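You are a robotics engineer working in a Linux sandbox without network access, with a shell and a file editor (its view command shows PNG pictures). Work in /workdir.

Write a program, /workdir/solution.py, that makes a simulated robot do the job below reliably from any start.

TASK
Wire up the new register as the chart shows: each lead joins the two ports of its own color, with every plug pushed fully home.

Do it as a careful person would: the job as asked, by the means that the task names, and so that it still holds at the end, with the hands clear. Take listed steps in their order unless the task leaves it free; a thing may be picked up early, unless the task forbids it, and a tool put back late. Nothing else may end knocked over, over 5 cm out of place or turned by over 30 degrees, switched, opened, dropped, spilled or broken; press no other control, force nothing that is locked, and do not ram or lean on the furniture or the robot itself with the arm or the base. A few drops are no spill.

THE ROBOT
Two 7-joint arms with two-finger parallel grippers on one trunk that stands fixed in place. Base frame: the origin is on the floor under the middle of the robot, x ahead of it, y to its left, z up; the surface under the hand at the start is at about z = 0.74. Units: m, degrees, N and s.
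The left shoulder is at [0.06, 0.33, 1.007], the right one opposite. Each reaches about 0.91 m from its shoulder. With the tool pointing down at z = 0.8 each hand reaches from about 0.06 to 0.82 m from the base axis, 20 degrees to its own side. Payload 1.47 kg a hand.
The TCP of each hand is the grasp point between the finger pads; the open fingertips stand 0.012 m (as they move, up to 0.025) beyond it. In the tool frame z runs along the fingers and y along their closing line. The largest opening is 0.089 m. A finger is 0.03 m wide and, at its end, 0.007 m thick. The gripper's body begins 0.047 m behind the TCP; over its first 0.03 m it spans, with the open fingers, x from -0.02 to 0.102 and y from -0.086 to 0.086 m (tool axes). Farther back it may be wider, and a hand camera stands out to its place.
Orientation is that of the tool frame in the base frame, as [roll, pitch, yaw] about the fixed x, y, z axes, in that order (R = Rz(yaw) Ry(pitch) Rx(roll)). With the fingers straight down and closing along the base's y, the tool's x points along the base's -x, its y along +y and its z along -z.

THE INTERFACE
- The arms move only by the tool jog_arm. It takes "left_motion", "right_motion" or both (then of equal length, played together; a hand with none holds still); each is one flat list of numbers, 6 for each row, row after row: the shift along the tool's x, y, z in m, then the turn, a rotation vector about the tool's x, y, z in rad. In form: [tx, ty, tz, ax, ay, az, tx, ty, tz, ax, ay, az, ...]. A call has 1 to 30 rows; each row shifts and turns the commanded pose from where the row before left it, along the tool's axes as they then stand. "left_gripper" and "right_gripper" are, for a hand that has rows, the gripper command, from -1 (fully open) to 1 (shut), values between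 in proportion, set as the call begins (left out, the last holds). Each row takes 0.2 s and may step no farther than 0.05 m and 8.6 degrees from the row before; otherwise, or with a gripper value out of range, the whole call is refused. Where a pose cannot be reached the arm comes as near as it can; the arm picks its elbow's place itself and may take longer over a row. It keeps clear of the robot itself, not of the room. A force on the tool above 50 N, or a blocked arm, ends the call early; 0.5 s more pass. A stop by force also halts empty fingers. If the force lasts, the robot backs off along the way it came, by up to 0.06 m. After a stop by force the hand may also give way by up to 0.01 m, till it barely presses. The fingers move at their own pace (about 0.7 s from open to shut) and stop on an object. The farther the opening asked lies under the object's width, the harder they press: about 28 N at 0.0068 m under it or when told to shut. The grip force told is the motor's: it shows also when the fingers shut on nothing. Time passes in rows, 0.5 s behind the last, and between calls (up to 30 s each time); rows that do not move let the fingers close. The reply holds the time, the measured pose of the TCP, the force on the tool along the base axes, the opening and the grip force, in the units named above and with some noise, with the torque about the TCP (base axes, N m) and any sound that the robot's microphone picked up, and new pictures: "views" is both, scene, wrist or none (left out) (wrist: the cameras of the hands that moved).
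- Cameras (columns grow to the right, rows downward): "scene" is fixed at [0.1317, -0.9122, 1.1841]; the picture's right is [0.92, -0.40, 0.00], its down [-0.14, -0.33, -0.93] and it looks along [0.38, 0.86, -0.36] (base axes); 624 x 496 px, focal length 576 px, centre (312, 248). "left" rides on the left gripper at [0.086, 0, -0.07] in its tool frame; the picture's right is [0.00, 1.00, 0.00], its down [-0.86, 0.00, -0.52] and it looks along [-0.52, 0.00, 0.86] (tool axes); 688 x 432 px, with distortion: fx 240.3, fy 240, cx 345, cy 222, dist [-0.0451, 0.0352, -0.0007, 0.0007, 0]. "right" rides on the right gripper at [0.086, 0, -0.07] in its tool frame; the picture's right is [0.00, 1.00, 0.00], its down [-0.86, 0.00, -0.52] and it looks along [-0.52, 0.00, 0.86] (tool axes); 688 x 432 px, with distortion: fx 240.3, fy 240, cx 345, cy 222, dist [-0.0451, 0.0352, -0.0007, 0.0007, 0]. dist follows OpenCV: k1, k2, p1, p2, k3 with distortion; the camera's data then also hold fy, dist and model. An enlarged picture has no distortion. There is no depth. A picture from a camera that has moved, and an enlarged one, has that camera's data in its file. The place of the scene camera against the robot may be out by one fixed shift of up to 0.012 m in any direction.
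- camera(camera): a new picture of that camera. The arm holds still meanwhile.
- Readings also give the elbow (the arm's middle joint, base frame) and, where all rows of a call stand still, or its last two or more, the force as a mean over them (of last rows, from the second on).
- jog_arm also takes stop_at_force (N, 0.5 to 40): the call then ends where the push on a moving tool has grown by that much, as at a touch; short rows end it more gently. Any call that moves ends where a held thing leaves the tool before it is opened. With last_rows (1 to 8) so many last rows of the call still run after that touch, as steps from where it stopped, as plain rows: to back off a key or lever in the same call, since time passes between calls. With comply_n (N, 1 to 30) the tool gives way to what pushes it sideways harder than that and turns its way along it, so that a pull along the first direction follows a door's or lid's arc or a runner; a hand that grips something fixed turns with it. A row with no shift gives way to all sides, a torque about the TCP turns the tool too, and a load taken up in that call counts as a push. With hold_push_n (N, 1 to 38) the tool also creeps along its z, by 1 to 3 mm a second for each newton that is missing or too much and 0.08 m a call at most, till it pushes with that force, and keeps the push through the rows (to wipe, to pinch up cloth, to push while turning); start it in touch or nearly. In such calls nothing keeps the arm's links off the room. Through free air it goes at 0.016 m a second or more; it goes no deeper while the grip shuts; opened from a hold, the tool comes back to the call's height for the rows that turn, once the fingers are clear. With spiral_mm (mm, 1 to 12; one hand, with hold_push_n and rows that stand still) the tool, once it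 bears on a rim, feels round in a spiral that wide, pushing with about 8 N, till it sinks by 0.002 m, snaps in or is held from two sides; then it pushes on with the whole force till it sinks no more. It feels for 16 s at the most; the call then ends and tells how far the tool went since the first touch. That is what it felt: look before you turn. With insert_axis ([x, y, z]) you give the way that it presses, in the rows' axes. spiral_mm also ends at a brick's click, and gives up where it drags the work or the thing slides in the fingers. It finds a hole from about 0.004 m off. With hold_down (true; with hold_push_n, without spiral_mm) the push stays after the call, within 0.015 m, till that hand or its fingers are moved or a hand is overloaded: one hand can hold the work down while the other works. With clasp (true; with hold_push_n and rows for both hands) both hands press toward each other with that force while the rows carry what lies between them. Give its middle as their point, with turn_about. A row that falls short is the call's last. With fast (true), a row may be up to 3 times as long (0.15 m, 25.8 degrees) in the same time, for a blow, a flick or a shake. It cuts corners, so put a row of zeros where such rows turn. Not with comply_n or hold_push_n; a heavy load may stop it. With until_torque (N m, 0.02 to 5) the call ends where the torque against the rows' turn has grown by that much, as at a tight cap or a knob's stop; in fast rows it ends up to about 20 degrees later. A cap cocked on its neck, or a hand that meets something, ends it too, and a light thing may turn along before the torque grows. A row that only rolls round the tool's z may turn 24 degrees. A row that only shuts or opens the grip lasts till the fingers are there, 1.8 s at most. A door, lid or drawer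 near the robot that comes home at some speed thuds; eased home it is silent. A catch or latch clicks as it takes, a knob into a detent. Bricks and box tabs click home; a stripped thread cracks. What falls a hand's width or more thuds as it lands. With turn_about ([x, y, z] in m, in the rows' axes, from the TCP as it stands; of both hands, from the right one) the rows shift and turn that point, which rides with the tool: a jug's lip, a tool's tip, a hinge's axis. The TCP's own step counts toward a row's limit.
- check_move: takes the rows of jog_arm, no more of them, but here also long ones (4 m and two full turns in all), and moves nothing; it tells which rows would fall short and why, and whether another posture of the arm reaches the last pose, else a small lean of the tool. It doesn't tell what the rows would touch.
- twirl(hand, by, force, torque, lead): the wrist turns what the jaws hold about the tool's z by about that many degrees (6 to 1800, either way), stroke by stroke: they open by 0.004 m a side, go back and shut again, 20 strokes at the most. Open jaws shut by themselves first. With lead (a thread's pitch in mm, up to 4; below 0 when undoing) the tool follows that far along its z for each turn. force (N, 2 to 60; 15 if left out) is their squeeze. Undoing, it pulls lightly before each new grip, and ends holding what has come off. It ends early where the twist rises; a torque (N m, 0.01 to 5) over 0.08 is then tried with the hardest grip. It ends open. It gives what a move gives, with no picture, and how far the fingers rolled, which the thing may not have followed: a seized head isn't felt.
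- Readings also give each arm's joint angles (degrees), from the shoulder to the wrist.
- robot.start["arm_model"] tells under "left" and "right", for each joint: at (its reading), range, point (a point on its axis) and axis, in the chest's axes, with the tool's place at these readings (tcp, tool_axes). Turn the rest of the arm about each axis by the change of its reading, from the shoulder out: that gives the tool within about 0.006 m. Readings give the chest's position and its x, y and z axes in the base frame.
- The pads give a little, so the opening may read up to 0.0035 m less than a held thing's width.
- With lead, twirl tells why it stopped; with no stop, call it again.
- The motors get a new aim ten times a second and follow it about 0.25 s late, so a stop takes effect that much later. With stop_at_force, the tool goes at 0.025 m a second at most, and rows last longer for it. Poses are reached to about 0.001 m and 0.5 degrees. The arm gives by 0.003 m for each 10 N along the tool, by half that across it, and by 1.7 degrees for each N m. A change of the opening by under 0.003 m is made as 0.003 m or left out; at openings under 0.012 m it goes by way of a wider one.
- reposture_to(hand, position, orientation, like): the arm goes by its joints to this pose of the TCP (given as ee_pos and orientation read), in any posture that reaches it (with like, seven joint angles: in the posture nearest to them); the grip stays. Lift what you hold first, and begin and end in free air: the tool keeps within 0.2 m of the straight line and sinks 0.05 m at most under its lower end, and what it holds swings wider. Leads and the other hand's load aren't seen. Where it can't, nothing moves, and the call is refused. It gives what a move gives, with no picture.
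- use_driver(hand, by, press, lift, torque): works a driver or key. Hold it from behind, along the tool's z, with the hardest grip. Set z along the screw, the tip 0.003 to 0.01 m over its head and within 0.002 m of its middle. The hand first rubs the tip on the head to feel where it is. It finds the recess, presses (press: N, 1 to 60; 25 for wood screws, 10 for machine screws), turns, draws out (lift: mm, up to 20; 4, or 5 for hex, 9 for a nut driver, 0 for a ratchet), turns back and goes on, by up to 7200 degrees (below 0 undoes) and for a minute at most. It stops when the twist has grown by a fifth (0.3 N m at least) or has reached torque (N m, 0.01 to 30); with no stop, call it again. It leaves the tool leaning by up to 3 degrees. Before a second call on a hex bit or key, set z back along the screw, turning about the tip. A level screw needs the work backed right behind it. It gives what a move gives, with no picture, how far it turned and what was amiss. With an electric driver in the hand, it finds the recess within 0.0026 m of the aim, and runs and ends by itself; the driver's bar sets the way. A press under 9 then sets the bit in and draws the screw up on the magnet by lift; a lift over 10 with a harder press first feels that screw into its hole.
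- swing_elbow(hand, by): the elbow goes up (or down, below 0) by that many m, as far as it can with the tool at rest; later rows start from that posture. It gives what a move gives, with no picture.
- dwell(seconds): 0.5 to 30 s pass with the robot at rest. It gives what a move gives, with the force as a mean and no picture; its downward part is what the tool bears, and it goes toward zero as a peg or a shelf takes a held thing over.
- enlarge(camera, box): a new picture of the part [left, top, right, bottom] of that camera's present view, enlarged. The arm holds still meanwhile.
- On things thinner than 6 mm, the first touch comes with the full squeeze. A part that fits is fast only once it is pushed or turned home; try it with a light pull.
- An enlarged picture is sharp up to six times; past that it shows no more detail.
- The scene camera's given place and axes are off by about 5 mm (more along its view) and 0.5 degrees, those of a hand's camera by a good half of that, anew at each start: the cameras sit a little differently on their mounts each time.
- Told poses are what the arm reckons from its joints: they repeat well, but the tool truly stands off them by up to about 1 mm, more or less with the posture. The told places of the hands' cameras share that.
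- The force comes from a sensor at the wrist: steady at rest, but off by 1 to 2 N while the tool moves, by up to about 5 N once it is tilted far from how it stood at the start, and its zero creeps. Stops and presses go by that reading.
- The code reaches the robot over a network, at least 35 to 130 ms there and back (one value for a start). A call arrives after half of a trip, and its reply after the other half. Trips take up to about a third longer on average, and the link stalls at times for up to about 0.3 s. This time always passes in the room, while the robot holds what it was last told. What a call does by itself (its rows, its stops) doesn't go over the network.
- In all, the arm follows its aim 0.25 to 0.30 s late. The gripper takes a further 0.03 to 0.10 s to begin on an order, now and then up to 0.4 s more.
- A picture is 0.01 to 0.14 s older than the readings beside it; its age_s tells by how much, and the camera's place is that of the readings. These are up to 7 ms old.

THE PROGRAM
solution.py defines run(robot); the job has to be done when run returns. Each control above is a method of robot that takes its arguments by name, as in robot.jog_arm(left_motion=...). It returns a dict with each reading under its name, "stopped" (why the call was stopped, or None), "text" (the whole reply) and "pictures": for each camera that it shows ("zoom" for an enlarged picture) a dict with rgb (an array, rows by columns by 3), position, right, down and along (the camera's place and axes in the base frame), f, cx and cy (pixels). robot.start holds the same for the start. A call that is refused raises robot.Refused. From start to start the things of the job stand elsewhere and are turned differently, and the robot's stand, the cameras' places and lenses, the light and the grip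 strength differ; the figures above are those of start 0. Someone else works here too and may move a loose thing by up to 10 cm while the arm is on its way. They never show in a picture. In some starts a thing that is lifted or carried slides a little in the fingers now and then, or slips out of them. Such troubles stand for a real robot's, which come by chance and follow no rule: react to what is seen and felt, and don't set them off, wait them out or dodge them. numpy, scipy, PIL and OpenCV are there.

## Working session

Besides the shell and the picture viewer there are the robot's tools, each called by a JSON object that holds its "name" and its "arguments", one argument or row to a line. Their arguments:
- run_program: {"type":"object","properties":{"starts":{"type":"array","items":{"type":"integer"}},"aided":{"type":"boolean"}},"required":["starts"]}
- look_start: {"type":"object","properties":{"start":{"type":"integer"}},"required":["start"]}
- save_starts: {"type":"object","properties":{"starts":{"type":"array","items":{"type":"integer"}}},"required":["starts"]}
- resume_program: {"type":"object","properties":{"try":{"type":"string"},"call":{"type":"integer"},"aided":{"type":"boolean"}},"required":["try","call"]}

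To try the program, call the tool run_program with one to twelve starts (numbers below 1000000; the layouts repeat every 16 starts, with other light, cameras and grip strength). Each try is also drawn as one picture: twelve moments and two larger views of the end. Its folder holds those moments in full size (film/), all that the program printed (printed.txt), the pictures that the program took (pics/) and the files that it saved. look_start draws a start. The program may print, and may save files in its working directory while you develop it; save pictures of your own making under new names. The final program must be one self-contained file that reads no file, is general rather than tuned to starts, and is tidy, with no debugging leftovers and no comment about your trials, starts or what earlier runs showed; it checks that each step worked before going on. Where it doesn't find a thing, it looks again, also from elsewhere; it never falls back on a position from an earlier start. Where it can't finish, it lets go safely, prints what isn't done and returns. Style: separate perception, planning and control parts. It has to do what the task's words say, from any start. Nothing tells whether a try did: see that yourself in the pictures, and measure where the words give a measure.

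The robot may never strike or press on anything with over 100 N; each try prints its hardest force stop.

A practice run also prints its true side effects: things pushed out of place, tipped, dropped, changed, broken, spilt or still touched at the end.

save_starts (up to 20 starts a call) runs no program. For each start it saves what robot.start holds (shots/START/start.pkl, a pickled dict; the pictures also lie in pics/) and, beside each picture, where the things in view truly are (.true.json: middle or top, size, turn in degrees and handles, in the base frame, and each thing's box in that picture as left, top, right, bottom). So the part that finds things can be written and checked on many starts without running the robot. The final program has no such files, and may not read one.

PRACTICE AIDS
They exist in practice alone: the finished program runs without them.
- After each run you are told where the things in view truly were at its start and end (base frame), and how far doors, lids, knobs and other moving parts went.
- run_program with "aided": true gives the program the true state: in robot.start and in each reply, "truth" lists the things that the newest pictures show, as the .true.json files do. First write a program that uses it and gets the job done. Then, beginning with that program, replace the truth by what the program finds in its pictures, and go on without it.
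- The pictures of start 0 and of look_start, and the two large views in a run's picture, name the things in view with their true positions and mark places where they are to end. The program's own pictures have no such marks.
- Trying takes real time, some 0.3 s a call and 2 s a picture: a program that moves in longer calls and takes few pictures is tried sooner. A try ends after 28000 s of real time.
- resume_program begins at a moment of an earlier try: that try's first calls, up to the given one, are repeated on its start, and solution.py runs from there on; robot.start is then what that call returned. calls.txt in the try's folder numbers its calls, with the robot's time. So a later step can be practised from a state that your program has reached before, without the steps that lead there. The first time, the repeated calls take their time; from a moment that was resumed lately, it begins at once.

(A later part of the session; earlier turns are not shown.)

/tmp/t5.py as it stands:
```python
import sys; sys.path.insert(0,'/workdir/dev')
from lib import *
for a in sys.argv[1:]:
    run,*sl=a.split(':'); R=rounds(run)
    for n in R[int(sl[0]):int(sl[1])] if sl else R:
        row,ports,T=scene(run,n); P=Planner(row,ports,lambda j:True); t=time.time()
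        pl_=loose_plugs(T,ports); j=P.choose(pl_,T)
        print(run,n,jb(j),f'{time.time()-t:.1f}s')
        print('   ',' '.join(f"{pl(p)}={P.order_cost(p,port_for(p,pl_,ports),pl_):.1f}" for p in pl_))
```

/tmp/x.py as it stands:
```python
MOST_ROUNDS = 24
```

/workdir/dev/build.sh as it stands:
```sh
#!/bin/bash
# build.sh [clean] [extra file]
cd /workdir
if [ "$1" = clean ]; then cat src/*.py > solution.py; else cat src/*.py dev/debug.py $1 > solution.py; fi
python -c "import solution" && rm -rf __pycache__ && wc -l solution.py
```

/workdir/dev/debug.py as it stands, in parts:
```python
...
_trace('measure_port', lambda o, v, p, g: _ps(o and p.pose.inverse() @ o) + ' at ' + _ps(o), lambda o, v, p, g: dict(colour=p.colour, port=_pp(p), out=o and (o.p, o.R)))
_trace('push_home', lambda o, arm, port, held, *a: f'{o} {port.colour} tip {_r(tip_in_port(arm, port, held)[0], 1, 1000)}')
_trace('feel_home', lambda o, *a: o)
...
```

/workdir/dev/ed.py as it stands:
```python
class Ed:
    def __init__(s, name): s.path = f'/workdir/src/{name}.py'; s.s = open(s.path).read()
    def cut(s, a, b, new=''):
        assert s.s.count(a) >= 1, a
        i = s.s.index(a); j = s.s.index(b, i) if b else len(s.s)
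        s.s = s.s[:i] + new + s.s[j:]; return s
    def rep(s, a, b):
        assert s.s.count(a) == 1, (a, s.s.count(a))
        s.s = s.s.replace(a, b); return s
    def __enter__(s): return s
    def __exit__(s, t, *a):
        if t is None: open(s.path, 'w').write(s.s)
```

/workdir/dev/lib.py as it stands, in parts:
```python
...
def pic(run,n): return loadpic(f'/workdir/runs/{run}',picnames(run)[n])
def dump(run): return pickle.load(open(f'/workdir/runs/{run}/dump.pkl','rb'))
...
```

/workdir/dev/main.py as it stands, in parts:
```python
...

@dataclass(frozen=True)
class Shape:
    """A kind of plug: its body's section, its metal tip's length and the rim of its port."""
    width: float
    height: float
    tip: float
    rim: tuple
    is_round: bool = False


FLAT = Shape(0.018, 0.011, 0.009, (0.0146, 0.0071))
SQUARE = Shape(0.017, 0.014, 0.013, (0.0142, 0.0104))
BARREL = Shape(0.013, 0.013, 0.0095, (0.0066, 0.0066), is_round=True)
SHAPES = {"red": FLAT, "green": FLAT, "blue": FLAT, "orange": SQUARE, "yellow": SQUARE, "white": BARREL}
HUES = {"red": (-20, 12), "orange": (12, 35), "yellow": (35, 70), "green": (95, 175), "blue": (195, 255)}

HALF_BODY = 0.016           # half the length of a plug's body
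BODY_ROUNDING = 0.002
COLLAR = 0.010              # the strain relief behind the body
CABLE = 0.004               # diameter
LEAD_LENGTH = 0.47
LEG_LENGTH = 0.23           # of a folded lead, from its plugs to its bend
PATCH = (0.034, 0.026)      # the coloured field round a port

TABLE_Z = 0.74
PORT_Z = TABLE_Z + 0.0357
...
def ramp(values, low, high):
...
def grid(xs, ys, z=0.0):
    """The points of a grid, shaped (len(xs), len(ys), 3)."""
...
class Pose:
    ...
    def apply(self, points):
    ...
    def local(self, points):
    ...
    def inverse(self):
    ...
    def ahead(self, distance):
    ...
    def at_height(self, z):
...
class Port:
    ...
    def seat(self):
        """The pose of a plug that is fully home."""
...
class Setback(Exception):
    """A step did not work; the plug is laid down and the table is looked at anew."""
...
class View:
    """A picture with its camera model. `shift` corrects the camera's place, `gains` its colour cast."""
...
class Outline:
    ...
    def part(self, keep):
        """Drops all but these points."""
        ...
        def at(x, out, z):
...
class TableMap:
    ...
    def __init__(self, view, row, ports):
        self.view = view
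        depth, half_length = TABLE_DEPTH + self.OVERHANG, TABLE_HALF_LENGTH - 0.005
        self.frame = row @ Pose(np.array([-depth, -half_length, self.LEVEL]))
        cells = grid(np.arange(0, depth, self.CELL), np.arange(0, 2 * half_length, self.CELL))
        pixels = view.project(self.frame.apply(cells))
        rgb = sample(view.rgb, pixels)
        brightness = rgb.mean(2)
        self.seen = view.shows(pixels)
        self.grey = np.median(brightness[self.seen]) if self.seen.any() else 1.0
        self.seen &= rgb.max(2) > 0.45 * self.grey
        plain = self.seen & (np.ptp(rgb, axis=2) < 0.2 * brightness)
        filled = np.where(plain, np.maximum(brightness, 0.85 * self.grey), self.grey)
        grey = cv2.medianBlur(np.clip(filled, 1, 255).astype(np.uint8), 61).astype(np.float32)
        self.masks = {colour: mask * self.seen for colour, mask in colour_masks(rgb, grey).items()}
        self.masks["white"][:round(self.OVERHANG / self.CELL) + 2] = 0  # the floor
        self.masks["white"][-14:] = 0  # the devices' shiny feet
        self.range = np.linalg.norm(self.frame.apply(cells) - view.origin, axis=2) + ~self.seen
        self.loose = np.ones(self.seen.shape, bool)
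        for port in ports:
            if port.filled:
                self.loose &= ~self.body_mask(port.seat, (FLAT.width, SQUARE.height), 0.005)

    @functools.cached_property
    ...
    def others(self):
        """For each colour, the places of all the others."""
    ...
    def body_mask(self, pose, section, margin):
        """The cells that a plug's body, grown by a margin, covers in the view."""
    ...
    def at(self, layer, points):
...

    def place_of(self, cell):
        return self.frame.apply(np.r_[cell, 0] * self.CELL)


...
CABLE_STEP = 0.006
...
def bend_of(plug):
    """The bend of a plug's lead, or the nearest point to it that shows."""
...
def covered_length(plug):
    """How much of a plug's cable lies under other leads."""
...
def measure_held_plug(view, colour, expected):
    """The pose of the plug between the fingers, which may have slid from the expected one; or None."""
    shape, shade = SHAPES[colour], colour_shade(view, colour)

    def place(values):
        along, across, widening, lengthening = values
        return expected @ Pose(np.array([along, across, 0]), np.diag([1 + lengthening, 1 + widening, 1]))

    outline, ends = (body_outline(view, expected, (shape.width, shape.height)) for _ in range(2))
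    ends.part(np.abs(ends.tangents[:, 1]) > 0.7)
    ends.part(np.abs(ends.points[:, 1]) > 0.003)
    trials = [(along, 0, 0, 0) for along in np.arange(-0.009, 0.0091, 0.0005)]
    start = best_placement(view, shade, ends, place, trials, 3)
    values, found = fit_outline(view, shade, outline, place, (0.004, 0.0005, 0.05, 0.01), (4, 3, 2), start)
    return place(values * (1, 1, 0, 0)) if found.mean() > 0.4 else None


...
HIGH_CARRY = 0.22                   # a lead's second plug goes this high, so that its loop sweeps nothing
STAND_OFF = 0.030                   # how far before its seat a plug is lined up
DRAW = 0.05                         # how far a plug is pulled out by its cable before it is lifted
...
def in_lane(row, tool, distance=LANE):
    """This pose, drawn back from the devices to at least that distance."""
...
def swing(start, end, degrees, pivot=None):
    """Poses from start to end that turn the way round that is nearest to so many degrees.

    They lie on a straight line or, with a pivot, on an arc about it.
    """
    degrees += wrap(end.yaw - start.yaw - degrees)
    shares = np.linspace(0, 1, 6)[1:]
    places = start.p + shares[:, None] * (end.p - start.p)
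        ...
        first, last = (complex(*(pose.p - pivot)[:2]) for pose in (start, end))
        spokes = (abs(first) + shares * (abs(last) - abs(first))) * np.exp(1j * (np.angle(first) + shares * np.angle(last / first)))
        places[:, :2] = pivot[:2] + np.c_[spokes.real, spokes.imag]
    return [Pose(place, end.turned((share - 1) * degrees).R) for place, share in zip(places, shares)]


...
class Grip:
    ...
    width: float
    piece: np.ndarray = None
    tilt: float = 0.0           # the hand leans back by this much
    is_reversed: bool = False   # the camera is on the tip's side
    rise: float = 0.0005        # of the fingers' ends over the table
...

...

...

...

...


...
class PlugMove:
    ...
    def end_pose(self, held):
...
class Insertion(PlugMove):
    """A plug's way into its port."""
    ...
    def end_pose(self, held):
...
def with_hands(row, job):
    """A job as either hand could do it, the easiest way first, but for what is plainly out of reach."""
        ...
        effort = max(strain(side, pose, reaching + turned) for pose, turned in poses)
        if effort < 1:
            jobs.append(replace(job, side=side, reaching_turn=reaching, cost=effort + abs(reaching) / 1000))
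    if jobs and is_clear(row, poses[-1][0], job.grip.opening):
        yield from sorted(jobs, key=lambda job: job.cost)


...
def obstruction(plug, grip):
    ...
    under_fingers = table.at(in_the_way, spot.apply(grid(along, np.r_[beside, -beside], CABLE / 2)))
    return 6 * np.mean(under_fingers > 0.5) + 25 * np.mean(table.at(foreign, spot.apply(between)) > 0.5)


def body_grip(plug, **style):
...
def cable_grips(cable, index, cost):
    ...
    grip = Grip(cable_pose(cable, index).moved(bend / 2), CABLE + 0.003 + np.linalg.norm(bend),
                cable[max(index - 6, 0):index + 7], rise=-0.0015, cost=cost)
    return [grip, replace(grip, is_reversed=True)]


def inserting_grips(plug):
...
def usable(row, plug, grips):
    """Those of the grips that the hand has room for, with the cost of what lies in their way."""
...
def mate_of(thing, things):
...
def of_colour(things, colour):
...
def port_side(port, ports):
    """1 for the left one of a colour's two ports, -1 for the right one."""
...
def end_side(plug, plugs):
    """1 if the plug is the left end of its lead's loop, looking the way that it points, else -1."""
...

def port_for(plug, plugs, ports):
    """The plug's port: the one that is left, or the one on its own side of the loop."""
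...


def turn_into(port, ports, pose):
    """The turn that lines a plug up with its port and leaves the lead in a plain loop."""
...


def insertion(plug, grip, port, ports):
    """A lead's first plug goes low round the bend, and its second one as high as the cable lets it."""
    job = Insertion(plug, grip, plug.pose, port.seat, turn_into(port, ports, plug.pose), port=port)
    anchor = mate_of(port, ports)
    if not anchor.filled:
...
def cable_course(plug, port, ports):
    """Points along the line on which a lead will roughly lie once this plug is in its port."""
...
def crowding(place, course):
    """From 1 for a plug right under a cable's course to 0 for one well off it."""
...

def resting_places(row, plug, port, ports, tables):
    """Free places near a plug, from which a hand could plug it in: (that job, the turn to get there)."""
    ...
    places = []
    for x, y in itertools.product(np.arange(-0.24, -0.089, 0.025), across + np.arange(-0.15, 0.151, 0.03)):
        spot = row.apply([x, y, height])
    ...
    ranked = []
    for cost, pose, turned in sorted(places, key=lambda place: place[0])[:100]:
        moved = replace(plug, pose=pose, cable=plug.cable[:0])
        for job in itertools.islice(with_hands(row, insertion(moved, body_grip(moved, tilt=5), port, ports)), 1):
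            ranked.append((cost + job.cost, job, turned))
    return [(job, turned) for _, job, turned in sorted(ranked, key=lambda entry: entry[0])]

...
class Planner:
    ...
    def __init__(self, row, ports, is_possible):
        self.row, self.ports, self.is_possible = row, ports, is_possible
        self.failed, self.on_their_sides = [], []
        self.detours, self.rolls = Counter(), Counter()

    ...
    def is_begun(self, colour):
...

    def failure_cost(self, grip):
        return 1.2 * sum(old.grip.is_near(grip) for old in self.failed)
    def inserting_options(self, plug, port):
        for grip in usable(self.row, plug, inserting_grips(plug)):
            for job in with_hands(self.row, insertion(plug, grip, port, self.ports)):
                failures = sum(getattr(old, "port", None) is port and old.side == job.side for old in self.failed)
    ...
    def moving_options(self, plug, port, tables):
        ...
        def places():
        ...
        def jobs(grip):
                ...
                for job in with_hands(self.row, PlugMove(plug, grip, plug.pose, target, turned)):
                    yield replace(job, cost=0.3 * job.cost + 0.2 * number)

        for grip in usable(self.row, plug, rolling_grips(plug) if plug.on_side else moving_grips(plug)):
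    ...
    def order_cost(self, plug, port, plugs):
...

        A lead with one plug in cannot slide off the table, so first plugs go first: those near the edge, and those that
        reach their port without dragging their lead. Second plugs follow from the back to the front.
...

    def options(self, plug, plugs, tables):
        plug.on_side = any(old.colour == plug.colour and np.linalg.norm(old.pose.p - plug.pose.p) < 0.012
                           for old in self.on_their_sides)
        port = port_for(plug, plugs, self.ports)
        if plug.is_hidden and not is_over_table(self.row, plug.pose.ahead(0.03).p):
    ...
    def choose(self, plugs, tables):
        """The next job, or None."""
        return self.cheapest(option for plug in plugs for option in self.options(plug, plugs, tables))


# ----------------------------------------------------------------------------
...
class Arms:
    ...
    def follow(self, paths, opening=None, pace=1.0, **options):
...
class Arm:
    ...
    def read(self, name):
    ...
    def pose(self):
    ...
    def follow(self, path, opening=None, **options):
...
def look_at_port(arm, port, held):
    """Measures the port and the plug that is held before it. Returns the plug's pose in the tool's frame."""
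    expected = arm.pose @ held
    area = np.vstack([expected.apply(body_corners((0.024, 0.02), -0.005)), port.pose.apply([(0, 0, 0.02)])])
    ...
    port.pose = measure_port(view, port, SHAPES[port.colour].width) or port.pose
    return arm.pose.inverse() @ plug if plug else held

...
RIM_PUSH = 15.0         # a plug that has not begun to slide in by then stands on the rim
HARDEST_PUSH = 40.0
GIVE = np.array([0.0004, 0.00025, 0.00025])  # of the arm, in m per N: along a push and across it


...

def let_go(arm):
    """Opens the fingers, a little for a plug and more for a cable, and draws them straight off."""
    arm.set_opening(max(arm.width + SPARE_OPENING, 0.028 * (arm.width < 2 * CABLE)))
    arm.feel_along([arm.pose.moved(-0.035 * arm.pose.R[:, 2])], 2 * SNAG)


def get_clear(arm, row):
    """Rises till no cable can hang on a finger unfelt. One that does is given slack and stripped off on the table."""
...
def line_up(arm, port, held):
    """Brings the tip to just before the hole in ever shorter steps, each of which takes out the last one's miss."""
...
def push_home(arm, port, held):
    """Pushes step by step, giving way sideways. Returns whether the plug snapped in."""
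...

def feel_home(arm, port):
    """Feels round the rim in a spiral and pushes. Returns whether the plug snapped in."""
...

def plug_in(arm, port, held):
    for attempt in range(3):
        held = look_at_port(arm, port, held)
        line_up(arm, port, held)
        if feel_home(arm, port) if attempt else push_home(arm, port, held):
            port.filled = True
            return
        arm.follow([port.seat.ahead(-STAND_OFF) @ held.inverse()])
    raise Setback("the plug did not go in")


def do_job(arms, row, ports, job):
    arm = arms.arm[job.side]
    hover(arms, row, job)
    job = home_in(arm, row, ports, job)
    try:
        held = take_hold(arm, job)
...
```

```bash
cd /workdir; mkdir -p old/src_v6; cp src/*.py old/src_v6/; cat > /tmp/p.py <<'E'
import sys; sys.path.insert(0,'/workdir/dev')
from ed import Ed
with Ed('30_plugs') as e:
    e.rep('''        self.loose = np.ones(self.seen.shape, bool)
        for port in ports:
            if port.filled:
                self.loose &= ~self.body_mask(port.seat, (FLAT.width, SQUARE.height), 0.005)
''','''        self.row, self.seated = row, [port for port in ports if port.filled]
        self.loose = np.ones(self.seen.shape, bool)
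        for port in self.seated:
            self.loose &= ~self.body_mask(port.seat, (FLAT.width, SQUARE.height), 0.005)
''')
    e.rep('''    def place_of(self, cell):''','''    def overhung(self, points, colour):
        """The share of these points that other leads pass over, on their way down from their ports."""
        depth = -self.row.local(points)[..., :1]
        raised = points * (1, 1, 0) + (PORT_Z - (PORT_Z - TABLE_Z) * ramp(depth, 0.04, 0.14)) * Z
        layers = [self.at(self.masks[port.colour], raised) for port in self.seated if port.colour != colour]
        return np.mean((np.max(layers, axis=0) > 0.5) & (depth[..., 0] < 0.125)) if layers else 0.0

    def place_of(self, cell):''')
    e.rep('''    ends.part(np.abs(ends.tangents[:, 1]) > 0.7)
    ends.part(np.abs(ends.points[:, 1]) > 0.003)
''','''    ends.part(np.abs(ends.tangents[:, 1]) > 0.7)
    ends.part((np.abs(ends.points[:, 1]) > 0.003) & (ends.points[:, 0] < 0))
''')
with Ed('40_plan') as e:
    e.rep('''    They lie on a straight line or, with a pivot, on an arc about it.''','''    They lie on a straight line or, with a pivot that they pass on the inside of the turn, on an arc about it.''')
    e.rep('''        spokes = (abs(first) + shares * (abs(last) - abs(first))) * np.exp(1j * (np.angle(first) + shares * np.angle(last / first)))
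        places[:, :2] = pivot[:2] + np.c_[spokes.real, spokes.imag]
''','''        arc = np.angle(last / first)
        if arc * degrees > 0:
            spokes = (abs(first) + shares * (abs(last) - abs(first))) * np.exp(1j * (np.angle(first) + shares * arc))
            places[:, :2] = pivot[:2] + np.c_[spokes.real, spokes.imag]
''')
    e.rep('''@dataclass
class Haul(PlugMove):''','''@dataclass
class Tow(Insertion):
    """The way of a stray lead's first plug: up and past its port, to draw the whole lead out from under the others."""

    def turning_point(self, end):
        outward = np.sign(self.carrying_side)
        place = self.port.pose.apply([-TOW[0], outward * TOW[1], TOW[2]])
        return Pose(place, end.turned(60 * outward).R), 60 * outward

    @property
    def carrying_side(self):
        return self.port.pose.local(self.start.p)[1] * -1

    def carrying_path(self, row, lifted, end):
        far, turned = self.turning_point(end)
        first, above = in_lane(row, lifted), end.at_height(lifted.p[2])
        return [first, *swing(first, far, self.carrying_turn + turned), *swing(far, in_lane(row, above), -turned), above, end]

    def key_poses(self):
        far, turned = self.turning_point(self.end_pose(self.held))
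        return [(far, self.carrying_turn + turned), *super().key_poses()]


@dataclass
class Haul(PlugMove):''')
    e.rep('''STAND_OFF = 0.030 ''','''TOW = (0.22, 0.06, 0.28)            # the far end of a tow: before, beyond and above the port
STAND_OFF = 0.030 ''')
    e.rep('''cost=effort + abs(reaching) / 1000))''','''cost=cost))''')
    e.rep('''        if effort < 1:
''','''        if effort < 1:
            cost = effort + 10 * max(effort - 0.7, 0) + abs(reaching) / 1000
''')
    e.rep('''    return 6 * np.mean(under_fingers > 0.5) + 25 * np.mean(table.at(foreign, spot.apply(between)) > 0.5)''',
'''    across = table.at(foreign, spot.apply(between))
    overhung = table.overhung(spot.apply(grid(along, np.linspace(-1, 1, 21) * beside[-1])), plug.colour)
    return 6 * np.mean(under_fingers > 0.5) + 25 * np.mean(across > 0.5) + 25 * overhung''')
    e.cut('def port_for(', 'def turn_into(', '''def outwardness(row, port):
    return abs(row.local(port.pose.p)[1])


def lies_astray(row, plug, ports):
    """Whether a lead lies on the other half of the table than its ports."""
    middle = np.mean([port.pose.p for port in of_colour(ports, plug.colour)], axis=0)
    return np.sign(row.local(middle)[1]) * row.local(bend_of(plug))[1] < -0.1


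''')
    e.rep('''def insertion(plug, grip, port, ports):
    """A lead's first plug goes low round the bend, and its second one as high as the cable lets it."""
    job = Insertion(plug, grip, plug.pose, port.seat, turn_into(port, ports, plug.pose), port=port)
''','''def insertion(plug, grip, port, ports, kind=Insertion):
    """A lead's first plug goes low round the bend, and its second one as high as the cable lets it."""
    job = kind(plug, grip, plug.pose, port.seat, turn_into(port, ports, plug.pose), port=port)
''')
    e.rep('across + np.arange(-0.15, 0.151, 0.03)','across + np.arange(-0.21, 0.211, 0.03)')
    e.rep('''    for cost, pose, turned in sorted(places, key=lambda place: place[0])[:100]:
        moved = replace(plug, pose=pose, cable=plug.cable[:0])
        for job in itertools.islice(with_hands(row, insertion(moved, body_grip(moved, tilt=5), port, ports)), 1):
            ranked.append((cost + job.cost, job, turned))
''','''    for cost, pose, turned in sorted(places, key=lambda place: place[0]):
        moved = replace(plug, pose=pose, cable=plug.cable[:0])
        for job in itertools.islice(with_hands(row, insertion(moved, body_grip(moved, tilt=5), port, ports)), 1):
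            ranked.append((cost + job.cost, job, turned))
        if len(ranked) == 60:
            break
''')
    e.rep('''        self.failed, self.on_their_sides = [], []
''','''        self.failed, self.on_their_sides, self.strays = [], [], set()
''')
    e.rep('''    def failure_cost(self, grip):''','''    def needs_towing(self, colour):
        return colour in self.strays and not self.is_begun(colour)

    def port_for(self, plug, plugs):
        """The port that is left; else for a stray lead the outer one; else the one on the plug's side of the loop."""
        free = [port for port in of_colour(self.ports, plug.colour) if not port.filled]
        if plug.colour in self.strays:
            return max(free, key=lambda port: outwardness(self.row, port))
        return max(free, key=lambda port: port_side(port, self.ports) * end_side(plug, plugs))

    def failure_cost(self, grip):''')
    e.rep('''        for grip in usable(self.row, plug, inserting_grips(plug)):
            for job in with_hands(self.row, insertion(plug, grip, port, self.ports)):''','''        kind = Tow if self.needs_towing(plug.colour) else Insertion
        for grip in usable(self.row, plug, inserting_grips(plug)):
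            for job in with_hands(self.row, insertion(plug, grip, port, self.ports, kind)):''')
    e.rep('''                    yield replace(job, cost=0.3 * job.cost + 0.2 * number)
''','''                    if has_slack(job, mate_of(port, self.ports)):
                        yield replace(job, cost=0.3 * job.cost + 0.2 * number)
''')
    e.rep('''def resting_places(''','''def has_slack(job, anchor):
    """Whether a lead, which may have a plug in this port, is long enough for a move."""
    if not anchor.filled or not job.grip.is_on_cable:
        return True
    collar, grip = anchor.seat.ahead(-HALF_BODY - COLLAR).p, job.grip
    length = LEAD_LENGTH - 0.05 - grip.way
    ends = grip.spot.ahead(-DRAW), job.target @ job.start.inverse() @ grip.spot
    return all(np.linalg.norm(end.p - collar) < max(length, np.linalg.norm(grip.spot.p - collar)) for end in ends)


def resting_places(''')
    e.rep('''    piece: np.ndarray = None
''','''    piece: np.ndarray = None
    way: float = 0.0            # along the cable, from the plug's collar
''')
    e.rep('''cable[max(index - 6, 0):index + 7], rise''','''cable[max(index - 6, 0):index + 7], index * CABLE_STEP, rise''')
    e.cut('''        A lead with one plug in cannot''','''    def options(self''','''        A lead with one plug in cannot slide off the table, so first plugs go first, into the outer ports. Second plugs
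        follow from the back to the front. Stray leads come last, each one whole: they have to be drawn out from under
        the others, which hold still for that once they are plugged in.
        """
        cost = 0.4 * self.detours[plug.colour]
        if plug.colour in self.strays:
            return cost + 12 * self.needs_towing(plug.colour)
        course, depth = cable_course(plug, port, self.ports), -self.row.local(plug.pose.p)[0]
        cost += 2 * sum(crowding(other.pose.p, course) for other in plugs
                        if other is not plug and other.colour not in self.strays)
        cost += min(100 * covered_length(plug), 1)
        if self.is_begun(plug.colour):
            return cost + 3 + 8 * depth
        is_inner = outwardness(self.row, port) < outwardness(self.row, mate_of(port, self.ports))
        return cost + 2 * is_inner - 3 * depth

''')
    e.rep('port = port_for(plug, plugs, self.ports)','port = self.port_for(plug, plugs)')
    e.rep('''        """The next job, or None."""
''','''        """The next job, or None."""
        self.strays |= {plug.colour for plug in plugs
                        if not self.is_begun(plug.colour) and lies_astray(self.row, plug, self.ports)}
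''')
with Ed('50_control') as e:
    e.cut('def feel_home(','def do_job(','''def plug_in(arm, port, held):
    """Tries one aim after the other, as long as the plug lies straight in the fingers."""
    for across, up in AIMS:
        seen = look_at_port(arm, port, held)
        held, aim = seen or held, replace(port, pose=port.pose @ Pose(np.array([0, across, up])))
        line_up(arm, aim, held)
        if push_home(arm, aim, held):
            port.filled = True
            return
        arm.follow([port.seat.ahead(-STAND_OFF) @ held.inverse()])
        if not seen:
            break
    raise Setback("the plug did not go in")


''')
    e.rep('''Returns the plug's pose in the tool's frame."""
    expected''','''Returns the plug's pose in the tool's frame, or None."""
    expected''')
    e.rep('return arm.pose.inverse() @ plug if plug else held','return plug and arm.pose.inverse() @ plug')
    e.rep('''HARDEST_PUSH = 40.0
''','''HARDEST_PUSH = 40.0
AIMS = ((0, 0.0012), (0, 0.003), (0.0013, 0.0012), (-0.0013, 0.0012), (0, -0.0012))  # high, as a push sags the arm
''')
    e.rep('''        raise
    let_go(arm)


#''','''        raise
    let_go(arm)
    if job.grip.is_on_cable:
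        get_clear(arm, row)


#''')
E
python /tmp/p.py; sed -i "/^_trace('feel_home'/d" dev/debug.py; sed -i "s/{_r(tip_in_port(arm, port, held)\[0\], 1, 1000)}/{_r(tip_in_port(arm, port, held)[0], 1, 1000)}/" dev/debug.py; sed -i 's/port_for(p,pl_,ports)/P.port_for(p,pl_)/' /tmp/t5.py; echo "MOST_ROUNDS = 19" > /tmp/x.py; dev/build.sh /tmp/x.py; python /tmp/t5.py 023_start3:0:1 023_start1:0:1 023_start15:8:9 023_start15:12:13 | cut -c1-400
cat > /tmp/h.py <<'E'
import sys; sys.path.insert(0,'/workdir/dev')
from lib import *
for run in sys.argv[1:]:
    D=dump(run); S=[d for k,m,d in D if k=='survey'][0]; L=open(f'/workdir/runs/{run}/log.txt').read(); out=[]
    for k,n,d in D:
        if k=='measure_held_plug':
            side=re.search(rf"#{n} enlarge {{'camera': '(\w+)'",L).group(1); e=Pose(*d['expected'])
            o=measure_held_plug(View(pic(run,n),*S['cal'][side]),d['colour'],e)
            f=lambda o:'None' if o is None else f'{e.local(o.p)[0]*1000:.1f}'
            out.append(f"{d['colour'][0]}{f(d['out'] and Pose(*d['out']))}/{f(o)}")
    print(run,*out)
E
python /tmp/h.py 023_start3 023_start15 023_start1 023_start4
```

```text
1814 solution.py
023_start3 9 right yellow[468, -317]h91 body[ 468. -322.] t5 c0.00 -> Insertion [ 682. -620.]h-0 turns -89 -91 cost 0.32 2.2s
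    red[460, -63]h-76=-0.7 red[436, -125]h-76=3.3 green[543, -359]h87=-0.5 green[508, -302]h87=2.0 blue[579, -223]h108=12.0 blue[632, -258]h108=12.0 orange[630, -4]h-66=12.0 orange[618, -63]h-60=12.0 yellow[468, -317]h91=-0.7 yellow[428, -264]h92=1.8 white[552, -66]h-119=0.6 white[506, -110]h-106=2.4
023_start1 9 right yellow[388, -252]h93 body[ 388. -257.] t5 c0.00 -> Insertion [ 584. -520.]h-0 turns -87 -93 cost 0.15 2.0s
    red[377, 31]h-95=-0.2 red[334, -20]h-95=3.3 green[533, -139]h109=-0.2 green[478, -103]h109=3.6 blue[541, -254]h53=12.0 blue[541, -316]h51=12.0 orange[546, 41]h-87=12.0 orange[509, -14]h-88=12.0 yellow[388, -252]h93=-0.6 yellow[346, -198]h93=1.5 white[429, 61]h-95=2.1 white[472, 112]h-93=-0.4
023_start15 271 right orange[525, -142]h-91 body[ 525. -137.] t5 c0.93 -> Tow [ 584. -466.]h-0 turns 89 91 cost 0.35 0.6s
    blue[542, -307]h89=12.0 blue[504, -252]h89=12.0 orange[525, -142]h-91=12.0 orange[563, -98]h-86=12.0
023_start15 342 left blue[518, 85]h41 CABLE[435.  14.] t0 rev c0.76 -> PlugMove [490. 146.]h41 turns 38 -0 cost 0.01 1.1s
    blue[518, 85]h41=3.7 orange[526, -141]h-91=12.0 orange[563, -98]h-87=12.0
023_start3 y0.4/0.4 g0.5/-0.1 r-0.6/-0.6 w0.2/9.2 w-0.9/8.0 w0.7/0.7 w-3.1/1.2 w-0.3/4.3 w-1.4/3.2 w-3.5/0.9 w-1.0/None w0.5/4.4 w-2.4/1.9 w-0.2/3.9 w-0.4/None w-0.4/None y-0.7/-0.7 r0.4/0.4 oNone/None oNone/None oNone/None o8.7/4.5 o-3.9/-3.9 o-5.1/-0.2 o4.1/4.1 o-5.9/-0.3 o5.4/5.4 o-0.4/3.1 o4.4/4.4 o-0.6/-0.6
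023_start15 r-0.6/-0.6 r0.1/0.1 g1.0/1.0 y-1.2/-1.2 w1.4/1.4 w0.4/None g1.6/1.6 y0.7/0.7 r0.2/0.2 b0.9/0.9 b3.1/3.1 o0.1/0.1 o-0.1/-0.1
023_start1 y0.9/0.9 w0.4/7.5 w-0.7/6.9 r0.5/0.5 g0.8/0.8 w-0.3/-0.3 r-0.3/-0.3 y0.8/0.8 b0.3/3.7 o0.6/0.6 o0.2/0.2
023_start4 y0.4/0.4 w0.2/7.0 g0.2/0.2 r-0.1/-0.1 o0.1/0.1 w-0.3/6.1 b-0.1/-0.1 g-0.0/-0.0 y0.6/0.6 r-0.1/-0.1 o-0.3/-0.3
```

```bash
cd /workdir; cat > /tmp/p.py <<'E'
import sys; sys.path.insert(0,'/workdir/dev')
from ed import Ed
with Ed('30_plugs') as e:
    e.rep('''    ends.part((np.abs(ends.points[:, 1]) > 0.003) & (ends.points[:, 0] < 0))
''','''    ends.part(np.abs(ends.points[:, 1]) > 0.003)
''')
with Ed('50_control') as e:
    e.rep('''        if tip[0] > SHAPES[port.colour].tip + 0.005:
''','''        if tip[0] - (touched or 0) > SHAPES[port.colour].tip + 0.005:
''')
E
python /tmp/p.py; dev/build.sh /tmp/x.py; python /tmp/t5.py 023_start15:11:12
```

```text
1814 solution.py
023_start15 311 left blue[518, 85]h41 CABLE[441.   7.] t0 rev c0.76 -> PlugMove [490. 146.]h41 turns 48 -0 cost 0.01 1.1s
    blue[518, 85]h41=-0.3 blue[560, -216]h-6=1.9 orange[525, -139]h-91=12.0 orange[563, -99]h-87=12.0
```

{"name": "run_program", "arguments": {
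  "starts": [1,3,4,8,11,12,13,9],
  "aided": true
}}

```text
start 1: the program ran to its end; ended at 928 s after 503 calls; force stops 0; side effects: none; picture: runs/026_start1/film.png
truly, at the start (base frame, m): white lead middle [0.457, 0.227, 0.743]; white plug middle [0.429, 0.061, 0.746], turned 177.0 degrees; white plug middle [0.471, 0.112, 0.746], turned 177.0 degrees; blue lead middle [0.455, -0.395, 0.743]; blue plug middle [0.541, -0.253, 0.745], turned -37.0 degrees; blue plug middle [0.542, -0.316, 0.745], turned -38.0 degrees; red lead middle [0.363, 0.145, 0.743]; red plug middle [0.334, -0.021, 0.745], turned 176.0 degrees; red plug middle [0.377, 0.03, 0.745], turned 176.0 degrees; green lead middle [0.538, -0.255, 0.745]; green plug middle [0.478, -0.102, 0.745], turned 21.0 degrees; green plug middle [0.534, -0.138, 0.745], turned 21.0 degrees; orange lead middle [0.52, 0.154, 0.743]; orange plug middle [0.509, -0.016, 0.747], turned -178.0 degrees; orange plug middle [0.546, 0.039, 0.747], turned -178.0 degrees; yellow lead middle [0.373, -0.365, 0.744]
truly, at the end (base frame, m): white lead middle [0.471, 0.175, 0.756]; white plug middle [0.584, 0.01, 0.776], turned -90.0 degrees; white plug middle [0.584, 0.325, 0.776], turned -90.0 degrees; blue lead middle [0.46, 0.091, 0.757]; blue plug middle [0.583, 0.234, 0.776], turned -88.0 degrees; blue plug middle [0.583, -0.034, 0.776], turned -90.0 degrees; red lead middle [0.453, 0.036, 0.754]; red plug middle [0.583, -0.078, 0.776], turned -90.0 degrees; red plug middle [0.583, 0.118, 0.776], turned -90.0 degrees; green lead middle [0.472, -0.243, 0.77]; green plug middle [0.583, -0.122, 0.776], turned -89.0 degrees; green plug middle [0.583, -0.304, 0.776], turned 88.0 degrees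; orange lead middle [0.457, -0.281, 0.755]; orange plug middle [0.585, -0.415, 0.776], turned -91.0 degrees; orange plug middle [0.585, -0.166, 0.776], turned -90.0 degrees; yellow lead middle [0.472, -0.359, 0.754]
blue lead: the fingers did not get a clean hold; looking again.
All leads are plugged in.
clock 927.3 calls 503

start 3: the program ran to its end; ended at 795 s after 436 calls; force stops 0; side effects: none; picture: runs/026_start3/film.png
truly, at the start (base frame, m): white lead middle [0.584, 0.041, 0.743]; white plug middle [0.507, -0.111, 0.746], turned 164.0 degrees; white plug middle [0.553, -0.065, 0.747], turned 150.0 degrees; blue lead middle [0.634, -0.375, 0.743]; blue plug middle [0.579, -0.218, 0.745], turned 20.0 degrees; blue plug middle [0.634, -0.256, 0.745], turned 20.0 degrees; red lead middle [0.41, 0.041, 0.742]; red plug middle [0.437, -0.125, 0.745], turned -165.0 degrees; red plug middle [0.461, -0.063, 0.745], turned -165.0 degrees; green lead middle [0.515, -0.47, 0.743]; green plug middle [0.51, -0.302, 0.745], turned -4.0 degrees; green plug middle [0.545, -0.358, 0.745], turned -4.0 degrees; orange lead middle [0.562, 0.092, 0.745]; orange plug middle [0.62, -0.065, 0.747], turned -150.0 degrees; orange plug middle [0.632, -0.006, 0.747], turned -157.0 degrees; yellow lead middle [0.451, -0.43, 0.743]
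truly, at the end (base frame, m): white lead middle [0.609, 0.066, 0.768]; white plug middle [0.684, -0.09, 0.776], turned -90.0 degrees; white plug middle [0.683, 0.224, 0.776], turned -88.0 degrees; blue lead middle [0.56, -0.007, 0.757]; blue plug middle [0.683, 0.134, 0.776], turned -89.0 degrees; blue plug middle [0.683, -0.134, 0.776], turned -90.0 degrees; red lead middle [0.567, -0.035, 0.752]; red plug middle [0.683, -0.178, 0.776], turned -91.0 degrees; red plug middle [0.683, 0.018, 0.776], turned -90.0 degrees; green lead middle [0.552, -0.332, 0.754]; green plug middle [0.683, -0.222, 0.776], turned -90.0 degrees; green plug middle [0.683, -0.405, 0.776], turned -90.0 degrees; orange lead middle [0.556, -0.38, 0.757]; orange plug middle [0.685, -0.515, 0.776], turned -91.0 degrees; orange plug middle [0.685, -0.266, 0.776], turned -90.0 degrees; yellow lead middle [0.57, -0.473, 0.757]
All leads are plugged in.
clock 794.4 calls 436

start 4: the program ran to its end; ended at 920 s after 475 calls; force stops 0; side effects: none; picture: runs/026_start4/film.png
truly, at the start (base frame, m): white lead middle [0.348, 0.159, 0.753]; white plug middle [0.43, 0.02, 0.746], turned -85.0 degrees; white plug middle [0.429, 0.075, 0.746], turned 102.0 degrees; blue lead middle [0.458, -0.337, 0.743]; blue plug middle [0.496, -0.173, 0.745], turned -18.0 degrees; blue plug middle [0.515, -0.236, 0.745], turned -20.0 degrees; red lead middle [0.269, 0.195, 0.724]; red plug middle [0.346, 0.033, 0.745], turned -155.0 degrees; red plug middle [0.334, 0.138, 0.746], turned -162.0 degrees; green lead middle [0.401, -0.342, 0.743]; green plug middle [0.372, -0.176, 0.745], turned 4.0 degrees; green plug middle [0.415, -0.227, 0.745], turned 3.0 degrees; orange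 lead middle [0.48, 0.094, 0.743]; orange plug middle [0.501, -0.076, 0.747], turned -167.0 degrees; orange plug middle [0.527, -0.014, 0.747], turned -167.0 degrees; yellow lead middle [0.282, -0.411, 0.736]
truly, at the end (base frame, m): white lead middle [0.472, 0.177, 0.759]; white plug middle [0.584, 0.01, 0.776], turned -91.0 degrees; white plug middle [0.584, 0.325, 0.776], turned -60.0 degrees; blue lead middle [0.432, -0.01, 0.75]; blue plug middle [0.571, -0.147, 0.748], turned 88.0 degrees; blue plug middle [0.367, 0.216, 0.747], turned -11.0 degrees; red lead middle [0.451, 0.026, 0.752]; red plug middle [0.583, -0.078, 0.776], turned -90.0 degrees; red plug middle [0.583, 0.118, 0.776], turned -90.0 degrees; green lead middle [0.49, -0.156, 0.773]; green plug middle [0.583, -0.122, 0.776], turned -91.0 degrees; green plug middle [0.582, -0.304, 0.776], turned -94.0 degrees; orange lead middle [0.488, -0.251, 0.763]; orange plug middle [0.585, -0.166, 0.776], turned -91.0 degrees; orange plug middle [0.585, -0.415, 0.776], turned -91.0 degrees; yellow lead middle [0.474, -0.342, 0.758]
orange lead: there is no room for the fingers; looking again.
blue lead: it was held back on the way; looking again.
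blue lead: it was held back on the way; looking again.
blue lead: the fingers did not get a clean hold; looking again.
blue lead: it was held back on the way; looking again.
blue lead: it was held back on the way; looking again.
Not done: the blue lead(s).
clock 919.8 calls 475

start 8: the program ran to its end; ended at 771 s after 429 calls; force stops 0; side effects: none; picture: runs/026_start8/film.png
truly, at the start (base frame, m): white lead middle [0.457, 0.093, 0.743]; white plug middle [0.389, -0.061, 0.746], turned 162.0 degrees; white plug middle [0.442, -0.022, 0.746], turned 162.0 degrees; blue lead middle [0.504, -0.37, 0.743]; blue plug middle [0.486, -0.203, 0.745], turned 0.0 degrees; blue plug middle [0.525, -0.257, 0.745], turned 0.0 degrees; red lead middle [0.345, 0.127, 0.743]; red plug middle [0.343, -0.042, 0.745], turned -175.0 degrees; red plug middle [0.377, 0.015, 0.745], turned -175.0 degrees; green lead middle [0.478, -0.247, 0.743]; green plug middle [0.488, -0.081, 0.745], turned -4.0 degrees; green plug middle [0.524, -0.138, 0.745], turned -4.0 degrees; orange lead middle [0.54, 0.17, 0.743]; orange plug middle [0.502, 0.003, 0.747], turned 173.0 degrees; orange plug middle [0.547, 0.052, 0.747], turned 173.0 degrees; yellow lead middle [0.326, -0.334, 0.743]
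truly, at the end (base frame, m): white lead middle [0.489, 0.174, 0.761]; white plug middle [0.583, 0.01, 0.775], turned -91.0 degrees; white plug middle [0.584, 0.325, 0.776], turned -89.0 degrees; blue lead middle [0.463, 0.082, 0.76]; blue plug middle [0.583, 0.235, 0.776], turned -89.0 degrees; blue plug middle [0.583, -0.034, 0.776], turned -90.0 degrees; red lead middle [0.453, 0.036, 0.753]; red plug middle [0.583, -0.078, 0.776], turned -90.0 degrees; red plug middle [0.583, 0.118, 0.776], turned -90.0 degrees; green lead middle [0.451, -0.225, 0.753]; green plug middle [0.583, -0.122, 0.776], turned -90.0 degrees; green plug middle [0.583, -0.305, 0.776], turned -90.0 degrees; orange lead middle [0.456, -0.282, 0.756]; orange plug middle [0.585, -0.415, 0.776], turned -90.0 degrees; orange plug middle [0.585, -0.166, 0.776], turned -90.0 degrees; yellow lead middle [0.47, -0.373, 0.757]
All leads are plugged in.
clock 771.1 calls 429

start 11: the program ran to its end; ended at 736 s after 452 calls; force stops 0; side effects: none; picture: runs/026_start11/film.png
truly, at the start (base frame, m): white lead middle [0.375, 0.254, 0.743]; white plug middle [0.372, 0.085, 0.746], turned -175.0 degrees; white plug middle [0.406, 0.142, 0.746], turned -175.0 degrees; blue lead middle [0.479, -0.366, 0.743]; blue plug middle [0.458, -0.201, 0.745], turned 1.0 degrees; blue plug middle [0.498, -0.251, 0.745], turned 1.0 degrees; red lead middle [0.312, 0.075, 0.743]; red plug middle [0.283, -0.091, 0.745], turned 176.0 degrees; red plug middle [0.326, -0.04, 0.745], turned 176.0 degrees; green lead middle [0.455, -0.233, 0.743]; green plug middle [0.436, -0.065, 0.745], turned 1.0 degrees; green plug middle [0.476, -0.119, 0.745], turned 1.0 degrees; orange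 lead middle [0.468, 0.204, 0.743]; orange plug middle [0.456, 0.033, 0.747], turned -178.0 degrees; orange plug middle [0.493, 0.088, 0.747], turned -178.0 degrees; yellow lead middle [0.313, -0.335, 0.743]
truly, at the end (base frame, m): white lead middle [0.421, 0.224, 0.755]; white plug middle [0.534, 0.06, 0.776], turned -90.0 degrees; white plug middle [0.533, 0.375, 0.775], turned -89.0 degrees; blue lead middle [0.413, -0.338, 0.744]; blue plug middle [0.429, -0.166, 0.747], turned -21.0 degrees; blue plug middle [0.497, -0.25, 0.745], turned -18.0 degrees; red lead middle [0.403, 0.085, 0.755]; red plug middle [0.533, -0.028, 0.776], turned -90.0 degrees; red plug middle [0.533, 0.168, 0.776], turned -90.0 degrees; green lead middle [0.406, -0.18, 0.752]; green plug middle [0.533, -0.072, 0.775], turned -90.0 degrees; orange lead middle [0.407, -0.229, 0.759]; orange plug middle [0.535, -0.117, 0.776], turned -89.0 degrees; yellow lead middle [0.42, -0.323, 0.757]; yellow plug middle [0.535, -0.16, 0.776], turned -90.0 degrees
orange lead: there is no room for the fingers; looking again.
orange lead: a finger came down on something; looking again.
orange lead: there is no room for the fingers; looking again.
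orange lead: a finger came down on something; looking again.
orange lead: a finger came down on something; looking again.
orange lead: there is no room for the fingers; looking again.
orange lead: a finger came down on something; looking again.
blue lead: it slipped out of the fingers; looking again.
Not done: the blue lead(s).
clock 735.9 calls 452

start 12: the program ran to its end; ended at 846 s after 475 calls; force stops 0; side effects: none; picture: runs/026_start12/film.png
truly, at the start (base frame, m): white lead middle [0.35, 0.121, 0.743]; white plug middle [0.34, -0.048, 0.746], turned -177.0 degrees; white plug middle [0.376, 0.008, 0.746], turned -177.0 degrees; blue lead middle [0.412, -0.325, 0.744]; blue plug middle [0.454, -0.159, 0.745], turned -24.0 degrees; blue plug middle [0.47, -0.231, 0.745], turned -8.0 degrees; red lead middle [0.291, 0.16, 0.743]; red plug middle [0.275, -0.008, 0.745], turned -179.0 degrees; red plug middle [0.314, 0.046, 0.745], turned -179.0 degrees; green lead middle [0.386, -0.34, 0.744]; green plug middle [0.367, -0.172, 0.745], turned -2.0 degrees; green plug middle [0.404, -0.227, 0.746], turned -2.0 degrees; orange lead middle [0.494, 0.134, 0.743]; orange plug middle [0.446, -0.027, 0.747], turned 163.0 degrees; orange plug middle [0.499, 0.014, 0.747], turned 163.0 degrees; yellow lead middle [0.254, -0.307, 0.742]
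truly, at the end (base frame, m): white lead middle [0.421, 0.176, 0.755]; white plug middle [0.534, 0.01, 0.776], turned -90.0 degrees; white plug middle [0.534, 0.325, 0.776], turned -89.0 degrees; blue lead middle [0.412, 0.092, 0.757]; blue plug middle [0.533, 0.235, 0.776], turned -90.0 degrees; blue plug middle [0.533, -0.034, 0.776], turned -90.0 degrees; red lead middle [0.403, 0.035, 0.754]; red plug middle [0.533, -0.078, 0.776], turned -90.0 degrees; red plug middle [0.533, 0.118, 0.776], turned -90.0 degrees; green lead middle [0.402, -0.231, 0.753]; green plug middle [0.533, -0.122, 0.776], turned -90.0 degrees; green plug middle [0.533, -0.305, 0.775], turned -90.0 degrees; orange lead middle [0.407, -0.278, 0.758]; orange plug middle [0.535, -0.415, 0.776], turned -91.0 degrees; orange plug middle [0.535, -0.166, 0.776], turned -91.0 degrees; yellow lead middle [0.42, -0.373, 0.757]
blue lead: a finger came down on something; looking again.
All leads are plugged in.
clock 845.6 calls 475

start 13: the program ran to its end; ended at 931 s after 547 calls; force stops 0; side effects: none; picture: runs/026_start13/film.png
truly, at the start (base frame, m): white lead middle [0.395, 0.21, 0.743]; white plug middle [0.351, 0.047, 0.746], turned 171.0 degrees; white plug middle [0.398, 0.094, 0.746], turned 171.0 degrees; blue lead middle [0.41, -0.247, 0.744]; blue plug middle [0.477, -0.094, 0.746], turned -31.0 degrees; blue plug middle [0.489, -0.159, 0.746], turned -30.0 degrees; red lead middle [0.327, 0.306, 0.743]; red plug middle [0.31, 0.138, 0.745], turned 180.0 degrees; red plug middle [0.349, 0.192, 0.745], turned 180.0 degrees; green lead middle [0.426, -0.174, 0.743]; green plug middle [0.351, -0.024, 0.745], turned 21.0 degrees; green plug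 middle [0.407, -0.059, 0.745], turned 22.0 degrees; orange lead middle [0.437, 0.188, 0.743]; orange plug middle [0.429, 0.02, 0.747], turned -156.0 degrees; orange plug middle [0.443, 0.085, 0.747], turned -156.0 degrees; yellow lead middle [0.262, -0.241, 0.743]
truly, at the end (base frame, m): white lead middle [0.422, 0.276, 0.753]; white plug middle [0.534, 0.11, 0.776], turned -91.0 degrees; white plug middle [0.534, 0.425, 0.776], turned -89.0 degrees; blue lead middle [0.431, 0.18, 0.748]; blue plug middle [0.331, 0.062, 0.748], turned -19.0 degrees; blue plug middle [0.412, 0.292, 0.749], turned 177.0 degrees; red lead middle [0.416, 0.083, 0.755]; red plug middle [0.533, 0.022, 0.776], turned -89.0 degrees; red plug middle [0.533, 0.217, 0.776], turned -88.0 degrees; green lead middle [0.429, -0.141, 0.759]; green plug middle [0.533, -0.022, 0.775], turned -90.0 degrees; orange lead middle [0.483, -0.14, 0.774]; orange plug middle [0.535, -0.066, 0.776], turned -90.0 degrees; yellow lead middle [0.419, -0.263, 0.755]; yellow plug middle [0.535, -0.11, 0.776], turned -90.0 degrees
blue lead: the plug did not go in; looking again.
blue lead: the plug lies on its side; looking again.
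blue lead: the plug lies on its side; looking again.
blue lead: the plug lies on its side; looking again.
Not done: the blue lead(s).
clock 931.1 calls 547

start 9: the program ran to its end; ended at 620 s after 392 calls; force stops 0; side effects: none; picture: runs/026_start9/film.png
truly, at the start (base frame, m): white lead middle [0.448, 0.19, 0.744]; white plug middle [0.433, 0.023, 0.746], turned -175.0 degrees; white plug middle [0.472, 0.077, 0.747], turned 178.0 degrees; blue lead middle [0.478, -0.266, 0.743]; blue plug middle [0.486, -0.097, 0.745], turned -23.0 degrees; blue plug middle [0.501, -0.162, 0.745], turned -23.0 degrees; red lead middle [0.358, 0.135, 0.743]; red plug middle [0.341, -0.033, 0.745], turned 180.0 degrees; red plug middle [0.38, 0.021, 0.745], turned 180.0 degrees; green lead middle [0.433, -0.304, 0.743]; green plug middle [0.414, -0.136, 0.745], turned 1.0 degrees; green plug middle [0.454, -0.19, 0.745], turned 1.0 degrees; orange lead middle [0.488, 0.155, 0.743]; orange plug middle [0.531, -0.008, 0.747], turned -161.0 degrees; orange plug middle [0.548, 0.051, 0.747], turned -159.0 degrees; yellow lead middle [0.323, -0.327, 0.743]
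truly, at the end (base frame, m): white lead middle [0.473, 0.171, 0.756]; white plug middle [0.584, 0.01, 0.776], turned -90.0 degrees; white plug middle [0.584, 0.324, 0.776], turned -89.0 degrees; blue lead middle [0.42, 0.124, 0.751]; blue plug middle [0.583, 0.235, 0.776], turned -90.0 degrees; blue plug middle [0.476, -0.048, 0.746], turned -154.0 degrees; red lead middle [0.456, 0.047, 0.752]; red plug middle [0.583, -0.077, 0.776], turned -94.0 degrees; red plug middle [0.583, 0.118, 0.776], turned -90.0 degrees; green lead middle [0.451, -0.229, 0.754]; green plug middle [0.583, -0.122, 0.776], turned -90.0 degrees; green plug middle [0.583, -0.305, 0.776], turned -90.0 degrees; orange lead middle [0.488, 0.154, 0.743]; orange plug middle [0.531, -0.009, 0.747], turned -161.0 degrees; orange plug middle [0.548, 0.051, 0.747], turned -159.0 degrees; yellow lead middle [0.47, -0.372, 0.758]
blue lead: it was held back on the way; looking again.
blue lead: there is no room for the fingers; looking again.
blue lead: there is no room for the fingers; looking again.
blue lead: there is no room for the fingers; looking again.
blue lead: there is no room for the fingers; looking again.
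blue lead: there is no room for the fingers; looking again.
blue lead: there is no room for the fingers; looking again.
blue lead: there is no room for the fingers; looking again.
blue lead: there is no room for the fingers; looking again.
blue lead: there is no room for the fingers; looking again.
Not done: the blue, orange lead(s).
clock 619.7 calls 392
```

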